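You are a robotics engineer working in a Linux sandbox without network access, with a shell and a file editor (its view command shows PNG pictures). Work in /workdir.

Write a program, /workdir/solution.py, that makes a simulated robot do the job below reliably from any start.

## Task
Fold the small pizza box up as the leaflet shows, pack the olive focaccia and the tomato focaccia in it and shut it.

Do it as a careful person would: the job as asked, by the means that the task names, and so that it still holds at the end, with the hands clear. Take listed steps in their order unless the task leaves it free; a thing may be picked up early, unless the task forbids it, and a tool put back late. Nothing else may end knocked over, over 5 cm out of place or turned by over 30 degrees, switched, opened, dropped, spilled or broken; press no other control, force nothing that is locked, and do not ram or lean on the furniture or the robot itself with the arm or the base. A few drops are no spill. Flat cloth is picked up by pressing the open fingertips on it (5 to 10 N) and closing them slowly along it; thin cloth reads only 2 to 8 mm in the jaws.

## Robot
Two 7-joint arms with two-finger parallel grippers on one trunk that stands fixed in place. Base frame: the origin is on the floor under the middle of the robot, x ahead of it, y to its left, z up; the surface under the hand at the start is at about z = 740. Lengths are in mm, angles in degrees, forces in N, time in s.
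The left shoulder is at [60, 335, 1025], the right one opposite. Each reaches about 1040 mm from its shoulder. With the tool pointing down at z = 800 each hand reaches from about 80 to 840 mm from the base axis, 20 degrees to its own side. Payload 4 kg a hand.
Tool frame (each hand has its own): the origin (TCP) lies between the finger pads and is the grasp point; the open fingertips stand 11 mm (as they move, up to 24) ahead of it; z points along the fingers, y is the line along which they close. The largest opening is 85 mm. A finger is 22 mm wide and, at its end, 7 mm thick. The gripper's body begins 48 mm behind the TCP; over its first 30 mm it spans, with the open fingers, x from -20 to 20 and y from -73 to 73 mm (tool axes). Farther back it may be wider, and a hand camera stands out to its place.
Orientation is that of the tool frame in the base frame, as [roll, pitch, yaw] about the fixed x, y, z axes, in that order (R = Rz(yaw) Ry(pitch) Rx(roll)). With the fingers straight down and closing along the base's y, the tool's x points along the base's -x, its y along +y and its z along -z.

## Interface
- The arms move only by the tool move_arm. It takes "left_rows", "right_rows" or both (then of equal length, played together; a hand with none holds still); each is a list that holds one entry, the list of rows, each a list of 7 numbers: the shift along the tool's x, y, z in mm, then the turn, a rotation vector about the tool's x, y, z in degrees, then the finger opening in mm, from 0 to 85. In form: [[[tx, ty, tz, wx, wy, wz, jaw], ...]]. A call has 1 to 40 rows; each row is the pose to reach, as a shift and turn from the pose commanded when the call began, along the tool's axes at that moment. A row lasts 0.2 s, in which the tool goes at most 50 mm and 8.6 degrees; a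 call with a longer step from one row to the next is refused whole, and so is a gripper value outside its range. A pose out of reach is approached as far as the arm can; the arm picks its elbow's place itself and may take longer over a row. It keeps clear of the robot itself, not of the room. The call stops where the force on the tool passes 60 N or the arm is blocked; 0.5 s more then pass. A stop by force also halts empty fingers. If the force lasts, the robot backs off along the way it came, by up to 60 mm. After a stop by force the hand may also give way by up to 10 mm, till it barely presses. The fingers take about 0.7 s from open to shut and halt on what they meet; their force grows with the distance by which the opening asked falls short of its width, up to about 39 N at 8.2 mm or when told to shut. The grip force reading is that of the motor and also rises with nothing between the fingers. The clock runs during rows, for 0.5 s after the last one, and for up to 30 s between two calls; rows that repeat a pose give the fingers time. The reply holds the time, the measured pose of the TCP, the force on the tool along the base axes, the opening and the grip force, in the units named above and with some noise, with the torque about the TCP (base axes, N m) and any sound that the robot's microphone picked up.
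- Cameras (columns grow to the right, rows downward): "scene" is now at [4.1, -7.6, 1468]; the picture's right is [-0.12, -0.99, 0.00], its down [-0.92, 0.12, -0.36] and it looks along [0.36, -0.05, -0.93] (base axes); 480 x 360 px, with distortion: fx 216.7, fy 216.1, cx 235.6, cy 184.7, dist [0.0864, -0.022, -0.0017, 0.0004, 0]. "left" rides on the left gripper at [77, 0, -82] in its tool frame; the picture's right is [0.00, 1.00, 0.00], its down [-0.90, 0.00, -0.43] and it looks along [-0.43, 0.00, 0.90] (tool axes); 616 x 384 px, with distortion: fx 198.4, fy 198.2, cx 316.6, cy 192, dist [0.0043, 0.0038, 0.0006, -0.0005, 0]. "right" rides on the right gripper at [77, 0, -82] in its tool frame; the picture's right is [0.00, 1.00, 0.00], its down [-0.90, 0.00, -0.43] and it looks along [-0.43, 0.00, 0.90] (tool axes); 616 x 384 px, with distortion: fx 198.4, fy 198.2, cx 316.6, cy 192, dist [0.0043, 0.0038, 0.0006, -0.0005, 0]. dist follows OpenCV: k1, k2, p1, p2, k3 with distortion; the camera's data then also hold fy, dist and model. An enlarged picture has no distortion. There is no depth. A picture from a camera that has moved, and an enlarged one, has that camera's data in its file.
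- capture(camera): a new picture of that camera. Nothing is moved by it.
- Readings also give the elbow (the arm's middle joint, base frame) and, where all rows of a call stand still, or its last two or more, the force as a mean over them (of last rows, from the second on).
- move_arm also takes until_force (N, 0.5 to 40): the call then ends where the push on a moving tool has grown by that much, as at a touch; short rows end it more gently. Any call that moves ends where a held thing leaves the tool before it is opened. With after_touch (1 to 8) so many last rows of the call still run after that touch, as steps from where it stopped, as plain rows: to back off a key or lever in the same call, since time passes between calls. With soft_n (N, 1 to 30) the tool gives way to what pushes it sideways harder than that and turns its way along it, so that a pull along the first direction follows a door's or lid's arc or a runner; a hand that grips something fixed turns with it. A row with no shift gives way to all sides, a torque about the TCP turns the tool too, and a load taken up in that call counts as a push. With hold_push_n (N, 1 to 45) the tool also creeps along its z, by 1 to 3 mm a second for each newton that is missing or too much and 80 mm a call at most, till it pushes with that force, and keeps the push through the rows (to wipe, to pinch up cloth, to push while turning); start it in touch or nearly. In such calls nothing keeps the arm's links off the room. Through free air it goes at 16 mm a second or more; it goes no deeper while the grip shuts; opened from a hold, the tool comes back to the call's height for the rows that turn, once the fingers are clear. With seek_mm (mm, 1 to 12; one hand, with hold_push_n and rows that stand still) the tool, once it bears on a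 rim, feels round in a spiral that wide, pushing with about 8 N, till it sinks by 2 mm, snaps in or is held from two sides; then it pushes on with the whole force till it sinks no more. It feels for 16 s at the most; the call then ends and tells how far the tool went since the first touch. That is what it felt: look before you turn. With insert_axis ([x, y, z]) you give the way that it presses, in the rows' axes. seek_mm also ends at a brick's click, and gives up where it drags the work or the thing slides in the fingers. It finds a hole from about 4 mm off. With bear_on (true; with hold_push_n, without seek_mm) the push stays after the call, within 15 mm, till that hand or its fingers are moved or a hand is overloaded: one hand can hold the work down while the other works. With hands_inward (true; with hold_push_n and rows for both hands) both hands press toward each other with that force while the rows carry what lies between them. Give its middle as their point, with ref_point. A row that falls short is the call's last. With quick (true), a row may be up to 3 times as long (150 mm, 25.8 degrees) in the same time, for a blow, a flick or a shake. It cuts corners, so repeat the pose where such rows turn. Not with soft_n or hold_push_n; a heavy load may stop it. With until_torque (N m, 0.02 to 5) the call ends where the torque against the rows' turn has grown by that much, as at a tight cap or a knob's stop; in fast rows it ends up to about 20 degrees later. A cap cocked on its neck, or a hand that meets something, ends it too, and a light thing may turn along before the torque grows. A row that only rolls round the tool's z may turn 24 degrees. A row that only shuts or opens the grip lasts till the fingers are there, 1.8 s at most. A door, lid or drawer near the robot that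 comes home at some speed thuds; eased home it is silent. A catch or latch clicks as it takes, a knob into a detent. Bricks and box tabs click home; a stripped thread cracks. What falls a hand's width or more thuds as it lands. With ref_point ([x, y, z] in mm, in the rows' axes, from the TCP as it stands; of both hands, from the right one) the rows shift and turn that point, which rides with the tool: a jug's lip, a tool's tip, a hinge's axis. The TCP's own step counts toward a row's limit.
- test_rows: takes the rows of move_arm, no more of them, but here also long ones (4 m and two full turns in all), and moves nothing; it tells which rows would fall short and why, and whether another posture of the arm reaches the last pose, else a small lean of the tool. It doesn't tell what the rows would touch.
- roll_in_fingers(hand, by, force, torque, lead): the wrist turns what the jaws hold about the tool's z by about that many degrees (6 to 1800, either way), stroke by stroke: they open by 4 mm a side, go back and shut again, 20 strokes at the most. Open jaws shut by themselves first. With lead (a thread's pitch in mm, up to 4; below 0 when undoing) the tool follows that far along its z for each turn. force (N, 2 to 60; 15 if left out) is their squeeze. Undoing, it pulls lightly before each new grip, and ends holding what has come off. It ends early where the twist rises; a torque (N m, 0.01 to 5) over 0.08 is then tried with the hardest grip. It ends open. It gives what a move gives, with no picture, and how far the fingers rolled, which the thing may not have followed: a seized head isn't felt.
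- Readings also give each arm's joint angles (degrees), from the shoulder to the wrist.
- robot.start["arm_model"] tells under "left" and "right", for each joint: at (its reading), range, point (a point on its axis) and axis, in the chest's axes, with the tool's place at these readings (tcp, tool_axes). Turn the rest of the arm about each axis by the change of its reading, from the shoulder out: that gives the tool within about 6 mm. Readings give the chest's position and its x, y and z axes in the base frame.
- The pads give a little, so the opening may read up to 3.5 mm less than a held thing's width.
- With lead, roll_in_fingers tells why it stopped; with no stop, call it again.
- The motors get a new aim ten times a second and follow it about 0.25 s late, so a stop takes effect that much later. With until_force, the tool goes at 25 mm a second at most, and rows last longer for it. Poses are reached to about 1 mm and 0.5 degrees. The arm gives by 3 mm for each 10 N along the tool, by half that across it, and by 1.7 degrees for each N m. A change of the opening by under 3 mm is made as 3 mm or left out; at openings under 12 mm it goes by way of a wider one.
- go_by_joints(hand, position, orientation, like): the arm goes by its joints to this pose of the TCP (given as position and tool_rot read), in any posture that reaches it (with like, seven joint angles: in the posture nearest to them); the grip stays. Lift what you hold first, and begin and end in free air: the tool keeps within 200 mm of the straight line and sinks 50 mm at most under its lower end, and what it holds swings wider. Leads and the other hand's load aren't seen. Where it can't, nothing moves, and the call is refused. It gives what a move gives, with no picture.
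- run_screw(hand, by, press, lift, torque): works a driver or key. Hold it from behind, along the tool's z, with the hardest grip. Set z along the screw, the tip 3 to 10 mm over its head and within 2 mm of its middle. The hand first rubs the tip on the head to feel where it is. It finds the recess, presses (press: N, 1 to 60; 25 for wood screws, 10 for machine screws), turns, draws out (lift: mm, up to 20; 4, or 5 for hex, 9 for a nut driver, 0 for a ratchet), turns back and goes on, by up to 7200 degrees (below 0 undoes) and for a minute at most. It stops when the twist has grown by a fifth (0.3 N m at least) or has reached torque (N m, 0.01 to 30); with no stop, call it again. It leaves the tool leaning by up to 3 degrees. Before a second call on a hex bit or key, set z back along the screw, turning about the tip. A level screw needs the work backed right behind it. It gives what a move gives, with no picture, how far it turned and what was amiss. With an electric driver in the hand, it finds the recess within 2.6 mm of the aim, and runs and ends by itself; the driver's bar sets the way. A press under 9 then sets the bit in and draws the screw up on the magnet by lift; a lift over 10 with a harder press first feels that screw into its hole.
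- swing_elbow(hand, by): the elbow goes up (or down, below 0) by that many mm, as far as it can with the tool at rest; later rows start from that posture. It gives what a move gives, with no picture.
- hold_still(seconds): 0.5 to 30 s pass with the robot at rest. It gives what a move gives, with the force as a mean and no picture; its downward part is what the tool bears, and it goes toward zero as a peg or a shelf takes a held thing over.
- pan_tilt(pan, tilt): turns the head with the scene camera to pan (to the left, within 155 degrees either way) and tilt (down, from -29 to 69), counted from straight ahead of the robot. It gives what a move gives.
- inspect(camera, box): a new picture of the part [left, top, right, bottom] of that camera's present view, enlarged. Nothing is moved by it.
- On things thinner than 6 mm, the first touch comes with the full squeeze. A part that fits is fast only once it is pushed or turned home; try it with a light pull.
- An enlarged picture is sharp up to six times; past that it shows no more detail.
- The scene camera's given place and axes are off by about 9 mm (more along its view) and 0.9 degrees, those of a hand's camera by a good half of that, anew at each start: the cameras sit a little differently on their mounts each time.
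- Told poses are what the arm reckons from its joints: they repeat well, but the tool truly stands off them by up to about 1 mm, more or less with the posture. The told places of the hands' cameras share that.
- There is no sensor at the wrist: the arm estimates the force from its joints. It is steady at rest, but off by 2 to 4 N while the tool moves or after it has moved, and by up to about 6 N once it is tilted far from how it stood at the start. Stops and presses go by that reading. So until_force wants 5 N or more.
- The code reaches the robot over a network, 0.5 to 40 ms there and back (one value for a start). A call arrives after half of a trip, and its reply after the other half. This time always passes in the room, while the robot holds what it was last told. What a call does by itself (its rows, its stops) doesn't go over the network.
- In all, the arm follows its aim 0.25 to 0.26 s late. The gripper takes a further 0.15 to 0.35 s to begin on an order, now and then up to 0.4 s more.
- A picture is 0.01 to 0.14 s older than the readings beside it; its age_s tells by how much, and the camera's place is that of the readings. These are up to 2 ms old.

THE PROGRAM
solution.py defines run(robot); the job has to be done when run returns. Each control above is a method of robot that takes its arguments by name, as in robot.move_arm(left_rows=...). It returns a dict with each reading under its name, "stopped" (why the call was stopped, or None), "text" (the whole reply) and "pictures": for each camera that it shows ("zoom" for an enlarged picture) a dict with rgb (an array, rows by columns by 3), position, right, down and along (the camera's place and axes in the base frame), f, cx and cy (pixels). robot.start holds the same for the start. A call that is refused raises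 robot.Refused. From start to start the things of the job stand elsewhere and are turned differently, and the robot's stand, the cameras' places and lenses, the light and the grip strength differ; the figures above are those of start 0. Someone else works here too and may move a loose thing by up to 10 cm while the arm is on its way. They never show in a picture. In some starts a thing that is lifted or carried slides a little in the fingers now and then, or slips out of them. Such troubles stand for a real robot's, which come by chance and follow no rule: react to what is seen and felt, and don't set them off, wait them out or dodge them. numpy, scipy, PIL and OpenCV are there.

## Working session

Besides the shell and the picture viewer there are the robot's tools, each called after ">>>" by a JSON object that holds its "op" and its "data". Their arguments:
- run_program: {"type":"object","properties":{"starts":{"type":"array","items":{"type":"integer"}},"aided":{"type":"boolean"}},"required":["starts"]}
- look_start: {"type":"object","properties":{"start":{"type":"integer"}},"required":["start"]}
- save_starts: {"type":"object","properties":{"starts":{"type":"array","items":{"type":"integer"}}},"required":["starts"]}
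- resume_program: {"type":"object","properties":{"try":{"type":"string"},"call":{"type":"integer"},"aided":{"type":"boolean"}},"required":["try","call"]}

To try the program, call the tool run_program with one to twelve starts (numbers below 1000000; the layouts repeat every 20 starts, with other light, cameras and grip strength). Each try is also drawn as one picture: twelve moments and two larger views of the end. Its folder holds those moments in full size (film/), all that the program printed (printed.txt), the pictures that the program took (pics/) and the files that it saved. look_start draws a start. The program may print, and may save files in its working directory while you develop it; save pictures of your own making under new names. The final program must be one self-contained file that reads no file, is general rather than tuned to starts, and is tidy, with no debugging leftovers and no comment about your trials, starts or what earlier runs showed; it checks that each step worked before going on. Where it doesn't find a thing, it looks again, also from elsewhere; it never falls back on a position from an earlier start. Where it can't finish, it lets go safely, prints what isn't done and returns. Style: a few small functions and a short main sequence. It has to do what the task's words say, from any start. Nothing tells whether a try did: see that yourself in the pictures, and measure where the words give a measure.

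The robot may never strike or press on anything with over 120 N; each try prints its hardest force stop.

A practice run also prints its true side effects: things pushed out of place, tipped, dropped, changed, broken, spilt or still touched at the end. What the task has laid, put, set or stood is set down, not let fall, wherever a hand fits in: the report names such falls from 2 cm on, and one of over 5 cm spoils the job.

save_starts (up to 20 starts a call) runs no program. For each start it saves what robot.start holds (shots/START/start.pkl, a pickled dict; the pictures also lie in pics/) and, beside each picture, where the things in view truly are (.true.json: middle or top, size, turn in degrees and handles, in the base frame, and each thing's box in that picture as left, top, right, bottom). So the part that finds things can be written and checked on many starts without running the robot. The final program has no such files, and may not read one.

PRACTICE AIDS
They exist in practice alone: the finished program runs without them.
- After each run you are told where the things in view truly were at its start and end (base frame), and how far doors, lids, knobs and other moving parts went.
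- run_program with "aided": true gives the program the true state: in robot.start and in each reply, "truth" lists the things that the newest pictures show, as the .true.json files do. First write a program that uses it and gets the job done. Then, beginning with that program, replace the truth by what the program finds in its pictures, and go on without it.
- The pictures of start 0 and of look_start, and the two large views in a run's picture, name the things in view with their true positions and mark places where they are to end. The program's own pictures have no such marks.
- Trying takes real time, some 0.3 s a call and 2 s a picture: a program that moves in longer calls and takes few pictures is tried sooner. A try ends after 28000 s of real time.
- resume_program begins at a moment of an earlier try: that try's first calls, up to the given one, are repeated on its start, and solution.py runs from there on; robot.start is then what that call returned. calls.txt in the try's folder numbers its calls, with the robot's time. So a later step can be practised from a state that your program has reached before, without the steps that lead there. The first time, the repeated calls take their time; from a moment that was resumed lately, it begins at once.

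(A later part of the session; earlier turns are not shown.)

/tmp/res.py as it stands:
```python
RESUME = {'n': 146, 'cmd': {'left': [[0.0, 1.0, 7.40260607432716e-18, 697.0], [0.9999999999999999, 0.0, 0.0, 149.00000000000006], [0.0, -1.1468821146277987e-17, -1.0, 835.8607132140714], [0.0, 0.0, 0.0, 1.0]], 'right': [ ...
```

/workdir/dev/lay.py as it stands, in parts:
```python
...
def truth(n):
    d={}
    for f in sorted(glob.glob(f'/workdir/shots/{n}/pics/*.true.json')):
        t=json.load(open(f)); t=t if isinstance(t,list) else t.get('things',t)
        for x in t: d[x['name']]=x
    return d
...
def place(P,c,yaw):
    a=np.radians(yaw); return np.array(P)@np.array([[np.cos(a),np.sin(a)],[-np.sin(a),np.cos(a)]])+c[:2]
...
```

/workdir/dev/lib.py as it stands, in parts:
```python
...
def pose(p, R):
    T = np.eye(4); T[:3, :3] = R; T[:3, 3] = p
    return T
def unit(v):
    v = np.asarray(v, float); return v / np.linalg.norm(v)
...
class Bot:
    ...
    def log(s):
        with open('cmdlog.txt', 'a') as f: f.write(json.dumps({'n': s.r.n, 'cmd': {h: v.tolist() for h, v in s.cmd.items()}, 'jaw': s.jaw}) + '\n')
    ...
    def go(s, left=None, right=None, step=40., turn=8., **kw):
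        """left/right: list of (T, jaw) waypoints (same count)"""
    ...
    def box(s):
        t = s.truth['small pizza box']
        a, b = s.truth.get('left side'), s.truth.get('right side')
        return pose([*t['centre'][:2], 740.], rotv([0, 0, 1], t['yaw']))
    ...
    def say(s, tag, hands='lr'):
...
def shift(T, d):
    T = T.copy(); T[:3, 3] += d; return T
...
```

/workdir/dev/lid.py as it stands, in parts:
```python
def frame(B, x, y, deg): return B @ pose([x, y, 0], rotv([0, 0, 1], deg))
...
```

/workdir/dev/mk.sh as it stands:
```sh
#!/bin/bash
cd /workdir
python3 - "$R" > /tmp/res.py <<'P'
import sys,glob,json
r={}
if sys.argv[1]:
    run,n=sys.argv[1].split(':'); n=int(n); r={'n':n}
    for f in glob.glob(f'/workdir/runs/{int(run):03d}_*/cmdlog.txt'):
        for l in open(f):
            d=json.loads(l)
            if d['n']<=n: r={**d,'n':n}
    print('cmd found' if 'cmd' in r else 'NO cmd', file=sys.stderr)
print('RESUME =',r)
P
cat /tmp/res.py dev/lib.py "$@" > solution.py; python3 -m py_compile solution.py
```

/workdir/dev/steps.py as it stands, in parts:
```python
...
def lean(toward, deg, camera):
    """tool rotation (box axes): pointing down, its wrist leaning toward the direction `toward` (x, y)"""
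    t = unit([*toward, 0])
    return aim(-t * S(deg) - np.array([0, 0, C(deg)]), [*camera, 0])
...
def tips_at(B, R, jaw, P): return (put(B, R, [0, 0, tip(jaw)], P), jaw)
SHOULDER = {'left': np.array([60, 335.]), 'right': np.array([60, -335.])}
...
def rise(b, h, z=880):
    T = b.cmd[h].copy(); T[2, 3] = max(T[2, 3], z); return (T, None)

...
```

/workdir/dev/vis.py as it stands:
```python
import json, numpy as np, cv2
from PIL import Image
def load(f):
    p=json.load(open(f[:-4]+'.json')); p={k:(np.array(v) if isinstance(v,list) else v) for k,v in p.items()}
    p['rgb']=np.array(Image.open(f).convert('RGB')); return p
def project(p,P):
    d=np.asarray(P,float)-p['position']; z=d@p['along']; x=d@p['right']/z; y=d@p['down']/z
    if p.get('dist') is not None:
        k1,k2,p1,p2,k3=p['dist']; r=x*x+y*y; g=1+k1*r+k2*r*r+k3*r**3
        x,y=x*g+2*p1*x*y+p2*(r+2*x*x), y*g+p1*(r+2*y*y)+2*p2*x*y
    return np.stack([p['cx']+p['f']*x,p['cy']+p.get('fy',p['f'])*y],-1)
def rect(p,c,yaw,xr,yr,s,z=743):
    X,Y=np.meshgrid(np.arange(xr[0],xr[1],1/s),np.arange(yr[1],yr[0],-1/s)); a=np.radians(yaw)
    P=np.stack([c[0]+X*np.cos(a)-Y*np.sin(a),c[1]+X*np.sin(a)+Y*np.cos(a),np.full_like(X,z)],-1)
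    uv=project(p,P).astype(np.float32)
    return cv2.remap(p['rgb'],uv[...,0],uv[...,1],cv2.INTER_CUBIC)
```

View /tmp/m.png

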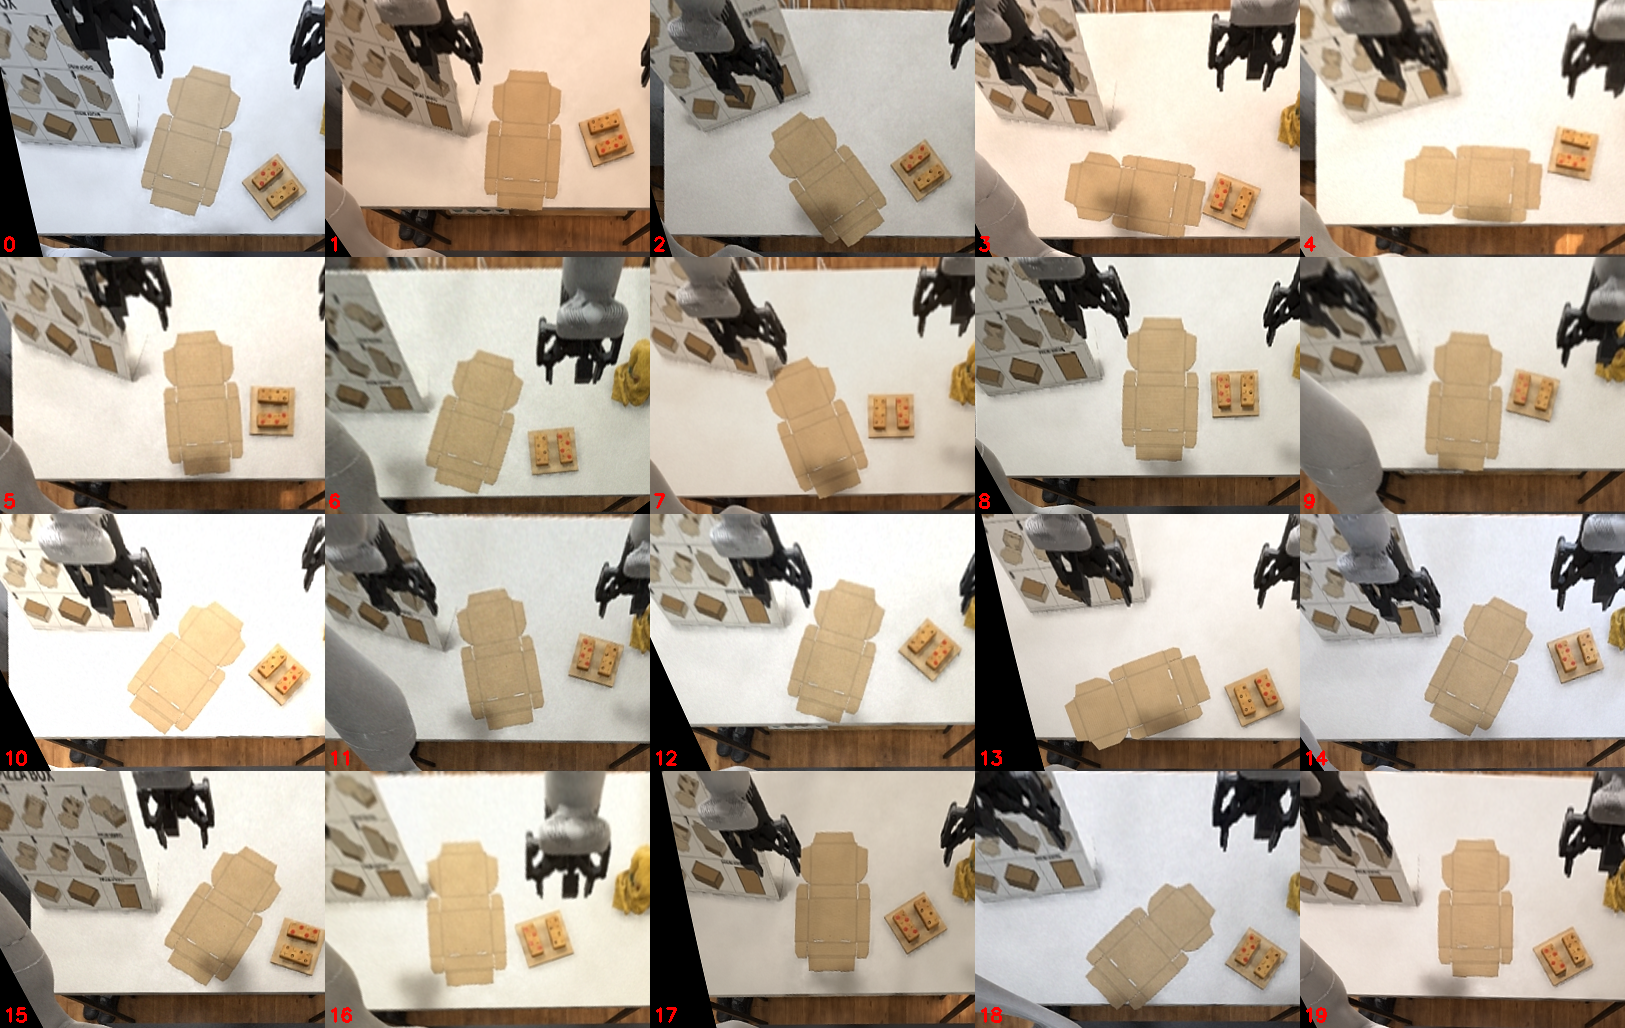

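```bash
cd /workdir
cat > dev/e13.py <<'E'

def drag2(b, B, G, pts, depth):
    def at(B, h, z):
        P = B @ [*pts[h], z, 1]
        back = unit([*(SHOULDER[h] - P[:2]), 0])
        return tips_at(np.eye(4), lean(back[:2], 10, [1, 1 if h == 'left' else -1]), 0, P[:3])
    b.go(**{h: [rise(b, h), at(B, h, 100), at(B, h, 20)] for h in pts})
    b.go(**{h: [at(B, h, 8), at(B, h, depth)] for h in pts}, step=7)
    b.say('on')
    w = Rot.from_matrix(B[:3, :3].T @ G[:3, :3]).as_rotvec()
    path = [pose(B[:3, 3] + t * (G[:3, 3] - B[:3, 3]), B[:3, :3] @ Rot.from_rotvec(w * t).as_matrix()) for t in np.linspace(0, 1, 9)[1:]]
    b.go(**{h: [at(T, h, depth) for T in path] for h in pts}, step=15)
    b.say('dragged')
    b.go(**{h: [at(G, h, 60)] for h in pts}, step=25)
    b.say(f'off; wanted {G[:2, 3].round()} {np.degrees(np.arctan2(G[1, 0], G[0, 0])):.0f}', '')

def run(robot):
    b = Bot(robot)
    diag = {'left': (-60, 200), 'right': (60, -30)}; side = {'left': (-114, 0), 'right': (114, 0)}; ends = {'left': (-105, 220), 'right': (114, -40)}
    for pts, d, turn, depth in ((diag, (0, 0), 25, -1), (side, (0, 0), 25, -1), (ends, (0, 0), -25, -1), (diag, (60, 0), 0, -1), (diag, (-60, 0), 0, 1.5), (diag, (0, 0), 25, 1.5)):
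        B = b.box()
        drag2(b, B, shift(frame(B, 0, 0, turn), [*d, 0]), pts, depth)
E
dev/mk.sh dev/steps.py dev/lid.py dev/e13.py
```

```text
(no output)
```

>>> {"op": "run_program", "data": {"starts": [18], "aided": true}}

```text
start 18: the program ran to its end; ended at 21 s after 24 calls; force stops 0; side effects: none; picture: runs/041_start18/film.png
truly, at the start (base frame, mm): small pizza box middle [391.0, 228.0, 741.0], turned -137.0 degrees; olive focaccia middle [366.0, -237.0, 758.0], turned 54.0 degrees; small pizza box inside top [392.0, 227.0, 743.0], turned -137.0 degrees; tomato focaccia middle [413.0, -167.0, 758.0], turned 58.0 degrees; small pizza box left side middle [473.0, 306.0, 741.0], turned to 0.0 degrees (shut 90.0, open 0.0); small pizza box right lid wing middle [460.0, 4.0, 741.0], turned to 0.0 degrees (shut 90.0, open 0.0); small pizza box left front ear middle [399.0, 384.0, 741.0], turned to -0.0 degrees (shut 90.0, open 0.0); focaccia board middle [390.0, -202.0, 744.0], turned 56.0 degrees; small pizza box front wall middle [317.0, 305.0, 741.0], turned to -0.0 degrees (shut 90.0, open 0.0); small pizza box left back ear middle [546.0, 229.0, 741.0], turned to 0.0 degrees (shut 90.0, open 0.0); small pizza box wall top middle [298.0, 325.0, 741.0], turned to -0.0 degrees (shut 90.0, open 0.0); small pizza box inner wall middle [279.0, 345.0, 741.0], turned to -0.0 degrees (shut 90.0, open 0.0); small pizza box back wall middle [464.0, 151.0, 741.0], turned to -0.0 degrees (shut 90.0, open 0.0); small pizza box lid flap middle [599.0, 8.0, 741.0], turned to 0.0 degrees (shut 90.0, open 0.0); small pizza box right back ear middle [381.0, 73.0, 741.0], turned to 0.0 degrees (shut 90.0, open 0.0); small pizza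 box lid middle [533.0, 78.0, 741.0], turned to 0.0 degrees (shut 90.0, open 0.0)
truly, at the end (base frame, mm): small pizza box middle [391.0, 228.0, 741.0], turned -137.0 degrees; olive focaccia middle [366.0, -237.0, 758.0], turned 54.0 degrees; small pizza box inside top [392.0, 227.0, 743.0], turned -137.0 degrees; tomato focaccia middle [413.0, -167.0, 758.0], turned 58.0 degrees; small pizza box right side middle [308.0, 150.0, 741.0], turned to 0.0 degrees (shut 90.0, open 0.0); small pizza box right back ear middle [381.0, 73.0, 741.0], turned to 0.0 degrees (shut 90.0, open 0.0); small pizza box back wall middle [464.0, 151.0, 741.0], turned to -0.0 degrees (shut 90.0, open 0.0); small pizza box left back ear middle [546.0, 229.0, 741.0], turned to 0.0 degrees (shut 90.0, open 0.0); small pizza box right front ear middle [234.0, 228.0, 741.0], turned to -0.0 degrees (shut 90.0, open 0.0); small pizza box left side middle [473.0, 306.0, 741.0], turned to 0.0 degrees (shut 90.0, open 0.0); small pizza box right lid wing middle [460.0, 4.0, 741.0], turned to 0.0 degrees (shut 90.0, open 0.0); small pizza box front wall middle [317.0, 305.0, 741.0], turned to -0.0 degrees (shut 90.0, open 0.0); small pizza box left lid wing middle [610.0, 146.0, 741.0], turned to 0.0 degrees (shut 90.0, open 0.0); small pizza box lid middle [533.0, 78.0, 741.0], turned to 0.0 degrees (shut 90.0, open 0.0); small pizza box wall top middle [298.0, 325.0, 741.0], turned to -0.0 degrees (shut 90.0, open 0.0); small pizza box inner wall middle [279.0, 345.0, 741.0], turned to -0.0 degrees (shut 90.0, open 0.0)
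truly, parts that move: small pizza box left side turns from 90 (shut) to 0 (open) degrees: 0 at the start, 0 to 0 on the way, 0 at the end; small pizza box right lid wing turns from 90 (shut) to 0 (open) degrees: 0 at the start, 0 to 0 on the way, 0 at the end; small pizza box left front ear turns from 90 (shut) to 0 (open) degrees: -0 at the start, -0 to -0 on the way, -0 at the end; small pizza box front wall turns from 90 (shut) to 0 (open) degrees: -0 at the start, -0 to -0 on the way, -0 at the end; small pizza box left back ear turns from 90 (shut) to 0 (open) degrees: 0 at the start, 0 to 0 on the way, 0 at the end; small pizza box wall top turns from 90 (shut) to 0 (open) degrees: -0 at the start, -0 to -0 on the way, -0 at the end; small pizza box inner wall turns from 90 (shut) to 0 (open) degrees: -0 at the start, -0 to -0 on the way, -0 at the end; small pizza box back wall turns from 90 (shut) to 0 (open) degrees: -0 at the start, -0 to -0 on the way, -0 at the end
degrees)', 'right hand out of reach, approached as far as the arm can: row 1 (row 1: joint 7 at its end (1 is at the shoulder); short by 16.0 mm and 3.0 degrees)']
   SHORT ['left hand out of reach, approached as far as the arm can: row 2 (row 2: joint 6, 7 at its end (1 is at the shoulder); short by 17.0 mm and 8.0 degrees)', 'right hand out of reach, approached as far as the arm can: row 2 (row 2: joint 7 at its end (1 is at the shoulder); short by 11.0 mm and 3.0 degrees)']
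   SHORT ['left hand out of reach, approached as far as the arm can: row 1 (row 1: joint 6, 7 at its end (1 is at the shoulder); short by 6.0 mm and 2.0 degrees)', 'right hand out of reach, approached as far as the arm can: row 1 (row 1: joint 7 at its end (1 is at the shoulder); short by 4.0 mm and 1.0 degrees)']
22[on]  |l F=[-3,0,2] |r F=[-1,-1,0]
     TEXT ['left hand out of reach, approached as far as the arm can: row 1 (row 1: joint 6, 7 at its end (1 is at the shoulder); short by 6.0 mm and 2.0 degrees)', 'right hand out of reach, approached as far as the arm can: row 1 (row 1: joint 7 at its end (1 is at the shoulder); short by 4.0 mm and 1.0 degrees)']
   SHORT ['left hand out of reach, approached as far as the arm can: row 1 (row 1: joint 6, 7 at its end (1 is at the shoulder); short by 13.0 mm and 4.0 degrees)', 'right hand out of reach, approached as far as the arm can: row 1 (row 1: joint 7 at its end (1 is at the shoulder); short by 9.0 mm and 2.0 degrees)']
23[dragged]  |l F=[-2,1,2] |r F=[-1,-1,0]
     TEXT ['left hand out of reach, approached as far as the arm can: row 1 (row 1: joint 6, 7 at its end (1 is at the shoulder); short by 13.0 mm and 4.0 degrees)', 'right hand out of reach, approached as far as the arm can: row 1 (row 1: joint 7 at its end (1 is at the shoulder); short by 9.0 mm and 2.0 degrees)']
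   SHORT ['left hand out of reach, approached as far as the arm can: row 1 (row 1: joint 6, 7 at its end (1 is at the shoulder); short by 20.0 mm and 7.0 degrees)', 'right hand out of reach, approached as far as the arm can: row 1 (row 1: joint 7 at its end (1 is at the shoulder); short by 11.0 mm and 3.0 degrees)']
24[off; wanted [391. 228.] -112] 
     TEXT ['left hand out of reach, approached as far as the arm can: row 1 (row 1: joint 6, 7 at its end (1 is at the shoulder); short by 20.0 mm and 7.0 degrees)', 'right hand out of reach, approached as far as the arm can: row 1 (row 1: joint 7 at its end (1 is at the shoulder); short by 11.0 mm and 3.0 degrees)']
```

```bash
cd /workdir
cat > /tmp/a.py <<'E'
import sys; sys.path.insert(0,'dev')
from vis import *; from lay import *; import glob
o=[np.array(Image.open(glob.glob(f'shots/{n}/pics/*left.png')[0]).convert('RGB')) for n in (3,16,13,10)]
Image.fromarray(np.vstack([np.hstack(o[:2]),np.hstack(o[2:])])).save('/tmp/m.png')
E
python3 /tmp/a.py
```

```text
(no output)
```

View /tmp/m.png

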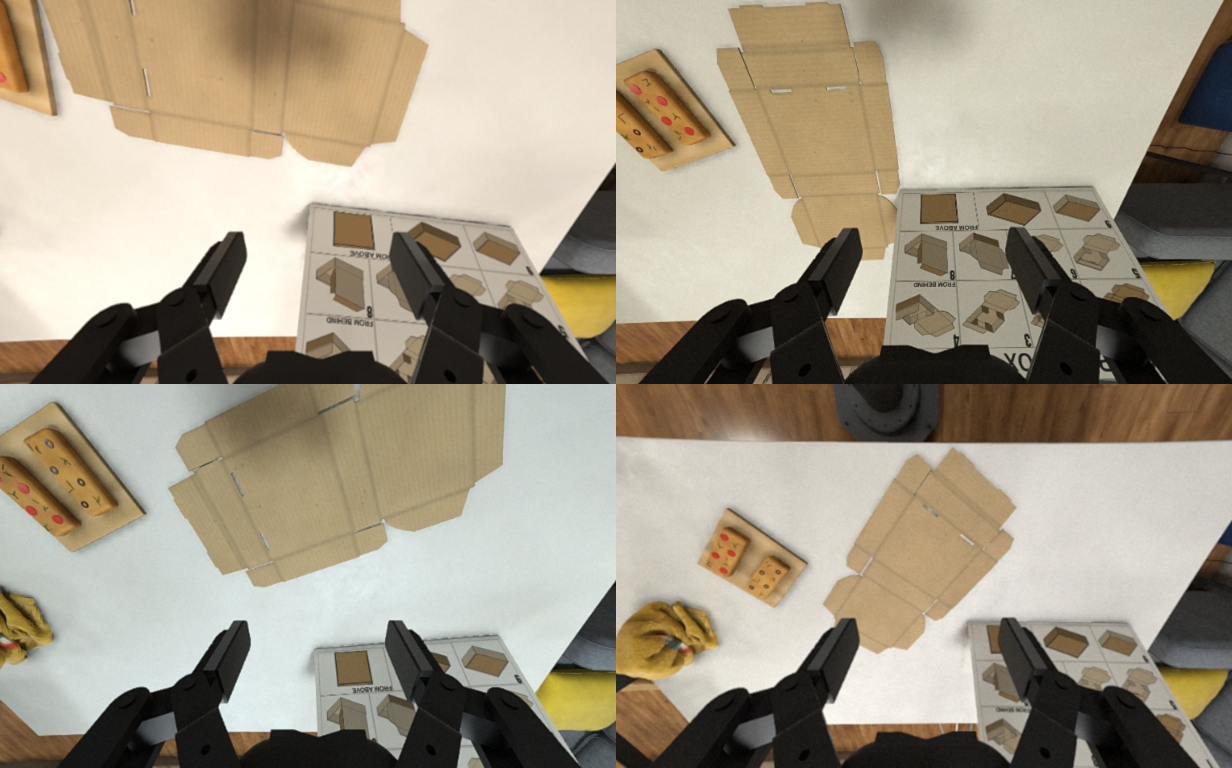

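```bash
cd /workdir
cat > /tmp/a.py <<'E'
import sys; sys.path.insert(0,'dev')
from vis import *; from lay import *; import glob
np.set_printoptions(precision=2,suppress=True,linewidth=200)
rows=[]
for n in range(20):
    d=truth(n); line=f'{n:2d}'
    for cam in ('scene','left'):
        p=load(glob.glob(f'shots/{n}/pics/*{cam}.png')[0]); im=cv2.GaussianBlur(p['rgb'].astype(np.float32),(0,0),1)
        def at(P,z):
            uv=project(p,np.c_[P,np.full(len(P),z)]); ok=(uv[:,0]>1)&(uv[:,1]>1)&(uv[:,0]<im.shape[1]-2)&(uv[:,1]<im.shape[0]-2)
            return np.median(im[uv[ok,1].round().astype(int),uv[ok,0].round().astype(int)],0) if ok.any() else np.full(3,np.nan)
        b=d['small pizza box']; c=np.array(b['centre'])
        g=np.random.default_rng(0).uniform(-1,1,(200,2))
        w=at(place(np.c_[np.sign(g[:,0])*170,g[:,1]*200+50],c,b['yaw']),740)
        f=lambda v:f"({np.log(v[0]/v[2])-np.log(w[0]/w[2]):.2f} {np.log(v[0]/v[1])-np.log(w[0]/w[1]):.2f} {v[0]/w[0]:.2f})"
        line+=f" | w{w.round().astype(int)} card"+f(at(place(g*[70,140]+[0,100],c,b['yaw']),743))
        if cam=='scene':
            t=d['focaccia board']; line+=' board'+f(at(place(g*[8,60],np.array(t['centre']),t['yaw']),749))
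            t=d['olive focaccia']; line+=' oli'+f(at(place(g*[12,40],np.array(t['centre']),t['yaw']),768))
            line+=' floor'+f(at(g*[15,200]+[175,100],740))
    print(line, d['focaccia board']['foot_top_z'][0])
o=[]
for n in (3,16,19,9):
    t=truth(n)['pizza box leaflet']; p=load(glob.glob(f'shots/{n}/pics/*scene.png')[0]); q=load(glob.glob(f'shots/{n}/pics/*left.png')[0]); r=[]
    for pic in (p,q):
        U,V=np.meshgrid(np.arange(-230,230,1.5),np.arange(330,-20,-1.5)); lean=27
        P=place(np.c_[U.ravel(),-96.5+V.ravel()*np.sin(np.radians(lean))],np.array(t['centre']),t['yaw'])
        uv=project(pic,np.c_[P,740+V.ravel()*np.cos(np.radians(lean))]).astype(np.float32).reshape(*U.shape,2)
        r.append(cv2.remap(pic['rgb'],uv[...,0],uv[...,1],cv2.INTER_CUBIC))
    o.append(np.vstack(r))
Image.fromarray(np.hstack(o)).save('/tmp/m.png')
E
python3 /tmp/a.py
```

```text
 0 | w[223 229 241] card(0.37 0.14 0.85) board(0.47 0.17 0.77) oli(0.82 0.28 0.81) floor(0.60 0.27 0.33) | w[219 211 206] card(0.38 0.14 0.85) 740.0
 1 | w[240 210 185] card(0.41 0.15 0.84) board(0.60 0.24 0.85) oli(0.86 0.30 0.85) floor(0.62 0.32 0.42) | w[186 182 171] card(0.41 0.14 0.85) 740.0
 2 | w[192 189 183] card(0.41 0.15 0.83) board(0.47 0.17 0.80) oli(0.87 0.30 0.84) floor(0.79 0.33 0.34) | w[209 201 193] card(0.41 0.14 0.83) 740.0
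 3 | w[254 239 221] card(0.45 0.18 0.84) board(0.50 0.21 0.75) oli(0.88 0.33 0.83) floor(0.87 0.38 0.36) | w[254 244 229] card(0.42 0.15 0.78) 740.0
 4 | w[254 254 245] card(0.48 0.20 0.91) board(0.62 0.29 0.84) oli(0.83 0.31 0.94) floor(0.86 0.41 0.43) | w[240 225 215] card(0.41 0.14 0.81) 740.0
 5 | w[242 233 223] card(0.40 0.14 0.87) board(0.73 0.28 0.82) oli(0.82 0.30 0.77) floor(0.81 0.35 0.28) | w[198 179 166] card(0.41 0.14 0.86) 740.0
 6 | w[221 221 209] card(0.41 0.14 0.84) board(0.42 0.15 0.76) oli(0.77 0.27 0.83) floor(0.86 0.35 0.33) | w[219 221 209] card(0.39 0.14 0.87) 740.0
 7 | w[227 221 208] card(0.46 0.18 0.88) board(0.46 0.19 0.85) oli(0.81 0.30 0.90) floor(0.93 0.40 0.36) | w[254 247 233] card(0.42 0.16 0.85) 740.0
 8 | w[225 221 211] card(0.40 0.14 0.85) board(0.45 0.16 0.80) oli(0.83 0.29 0.84) floor(0.28 0.07 0.28) | w[227 218 203] card(0.39 0.14 0.87) 740.0
 9 | w[225 219 209] card(0.40 0.14 0.87) board(0.50 0.20 0.83) oli(0.78 0.27 0.85) floor(0.67 0.31 0.43) | w[193 191 184] card(0.39 0.14 0.89) 740.0
10 | w[254 254 254] card(0.42 0.14 1.00) board(0.61 0.24 0.96) oli(0.83 0.29 0.94) floor(0.73 0.35 0.51) | w[222 217 208] card(0.39 0.14 0.85) 740.0
11 | w[215 215 207] card(0.40 0.15 0.85) board(0.63 0.25 0.74) oli(0.74 0.26 0.83) floor(0.74 0.34 0.41) | w[231 240 235] card(0.39 0.15 0.87) 740.0
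12 | w[247 245 240] card(0.38 0.14 0.84) board(0.48 0.19 0.79) oli(0.81 0.29 0.84) floor(0.66 0.33 0.46) | w[204 203 200] card(0.38 0.14 0.83) 740.0
13 | w[228 221 213] card(0.40 0.15 0.82) board(0.45 0.16 0.78) oli(0.82 0.29 0.87) floor(0.74 0.33 0.39) | w[218 228 226] card(0.42 0.15 0.77) 740.0
14 | w[224 225 231] card(0.40 0.15 0.84) board(0.62 0.23 0.67) oli(0.39 0.17 0.93) floor(0.69 0.33 0.45) | w[231 239 239] card(0.40 0.15 0.85) 740.0Traceback (most recent call last):
  File "/tmp/a.py", line 18, in <module>
    t=d['focaccia board']; line+=' board'+f(at(place(g*[8,60],np.array(t['centre']),t['yaw']),749))
      ~^^^^^^^^^^^^^^^^^^
KeyError: 'focaccia board'
```

View /tmp/m.png

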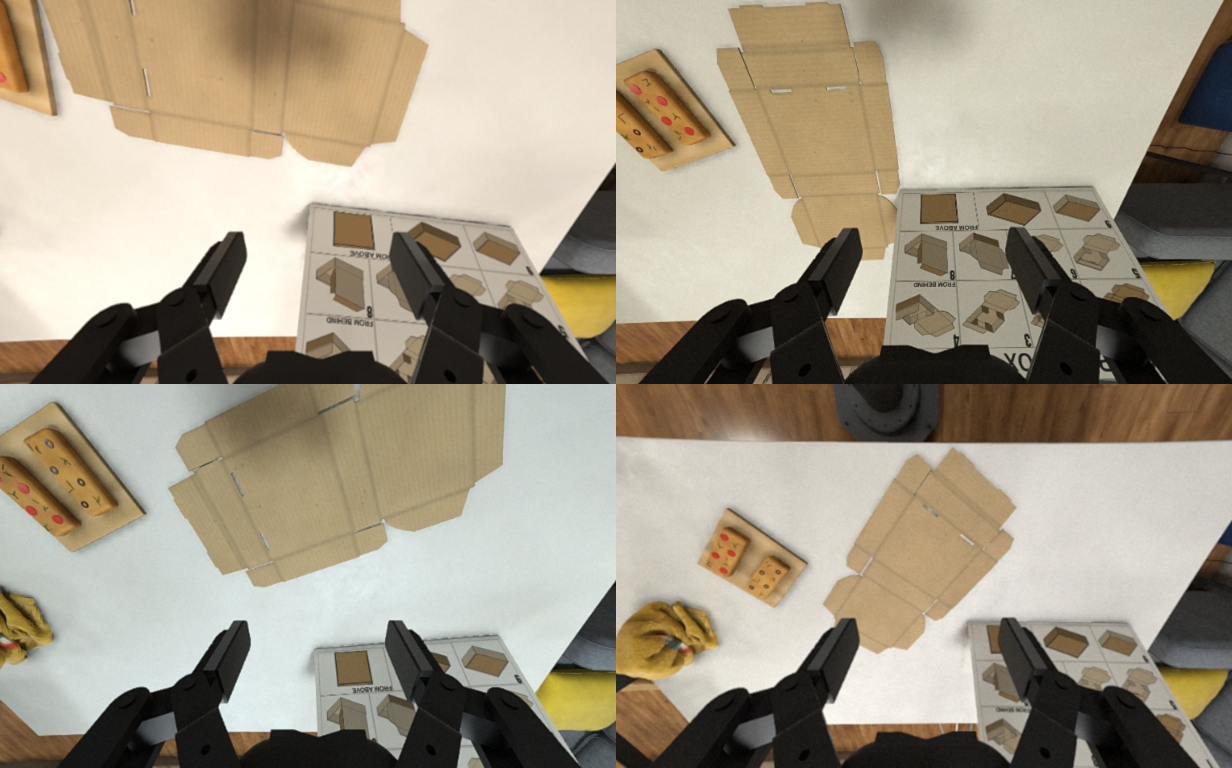

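```bash
cd /workdir; sed -i 's/^for n in range(20):/for n in ():/' /tmp/a.py; python3 /tmp/a.py
```

```text
(no output)
```

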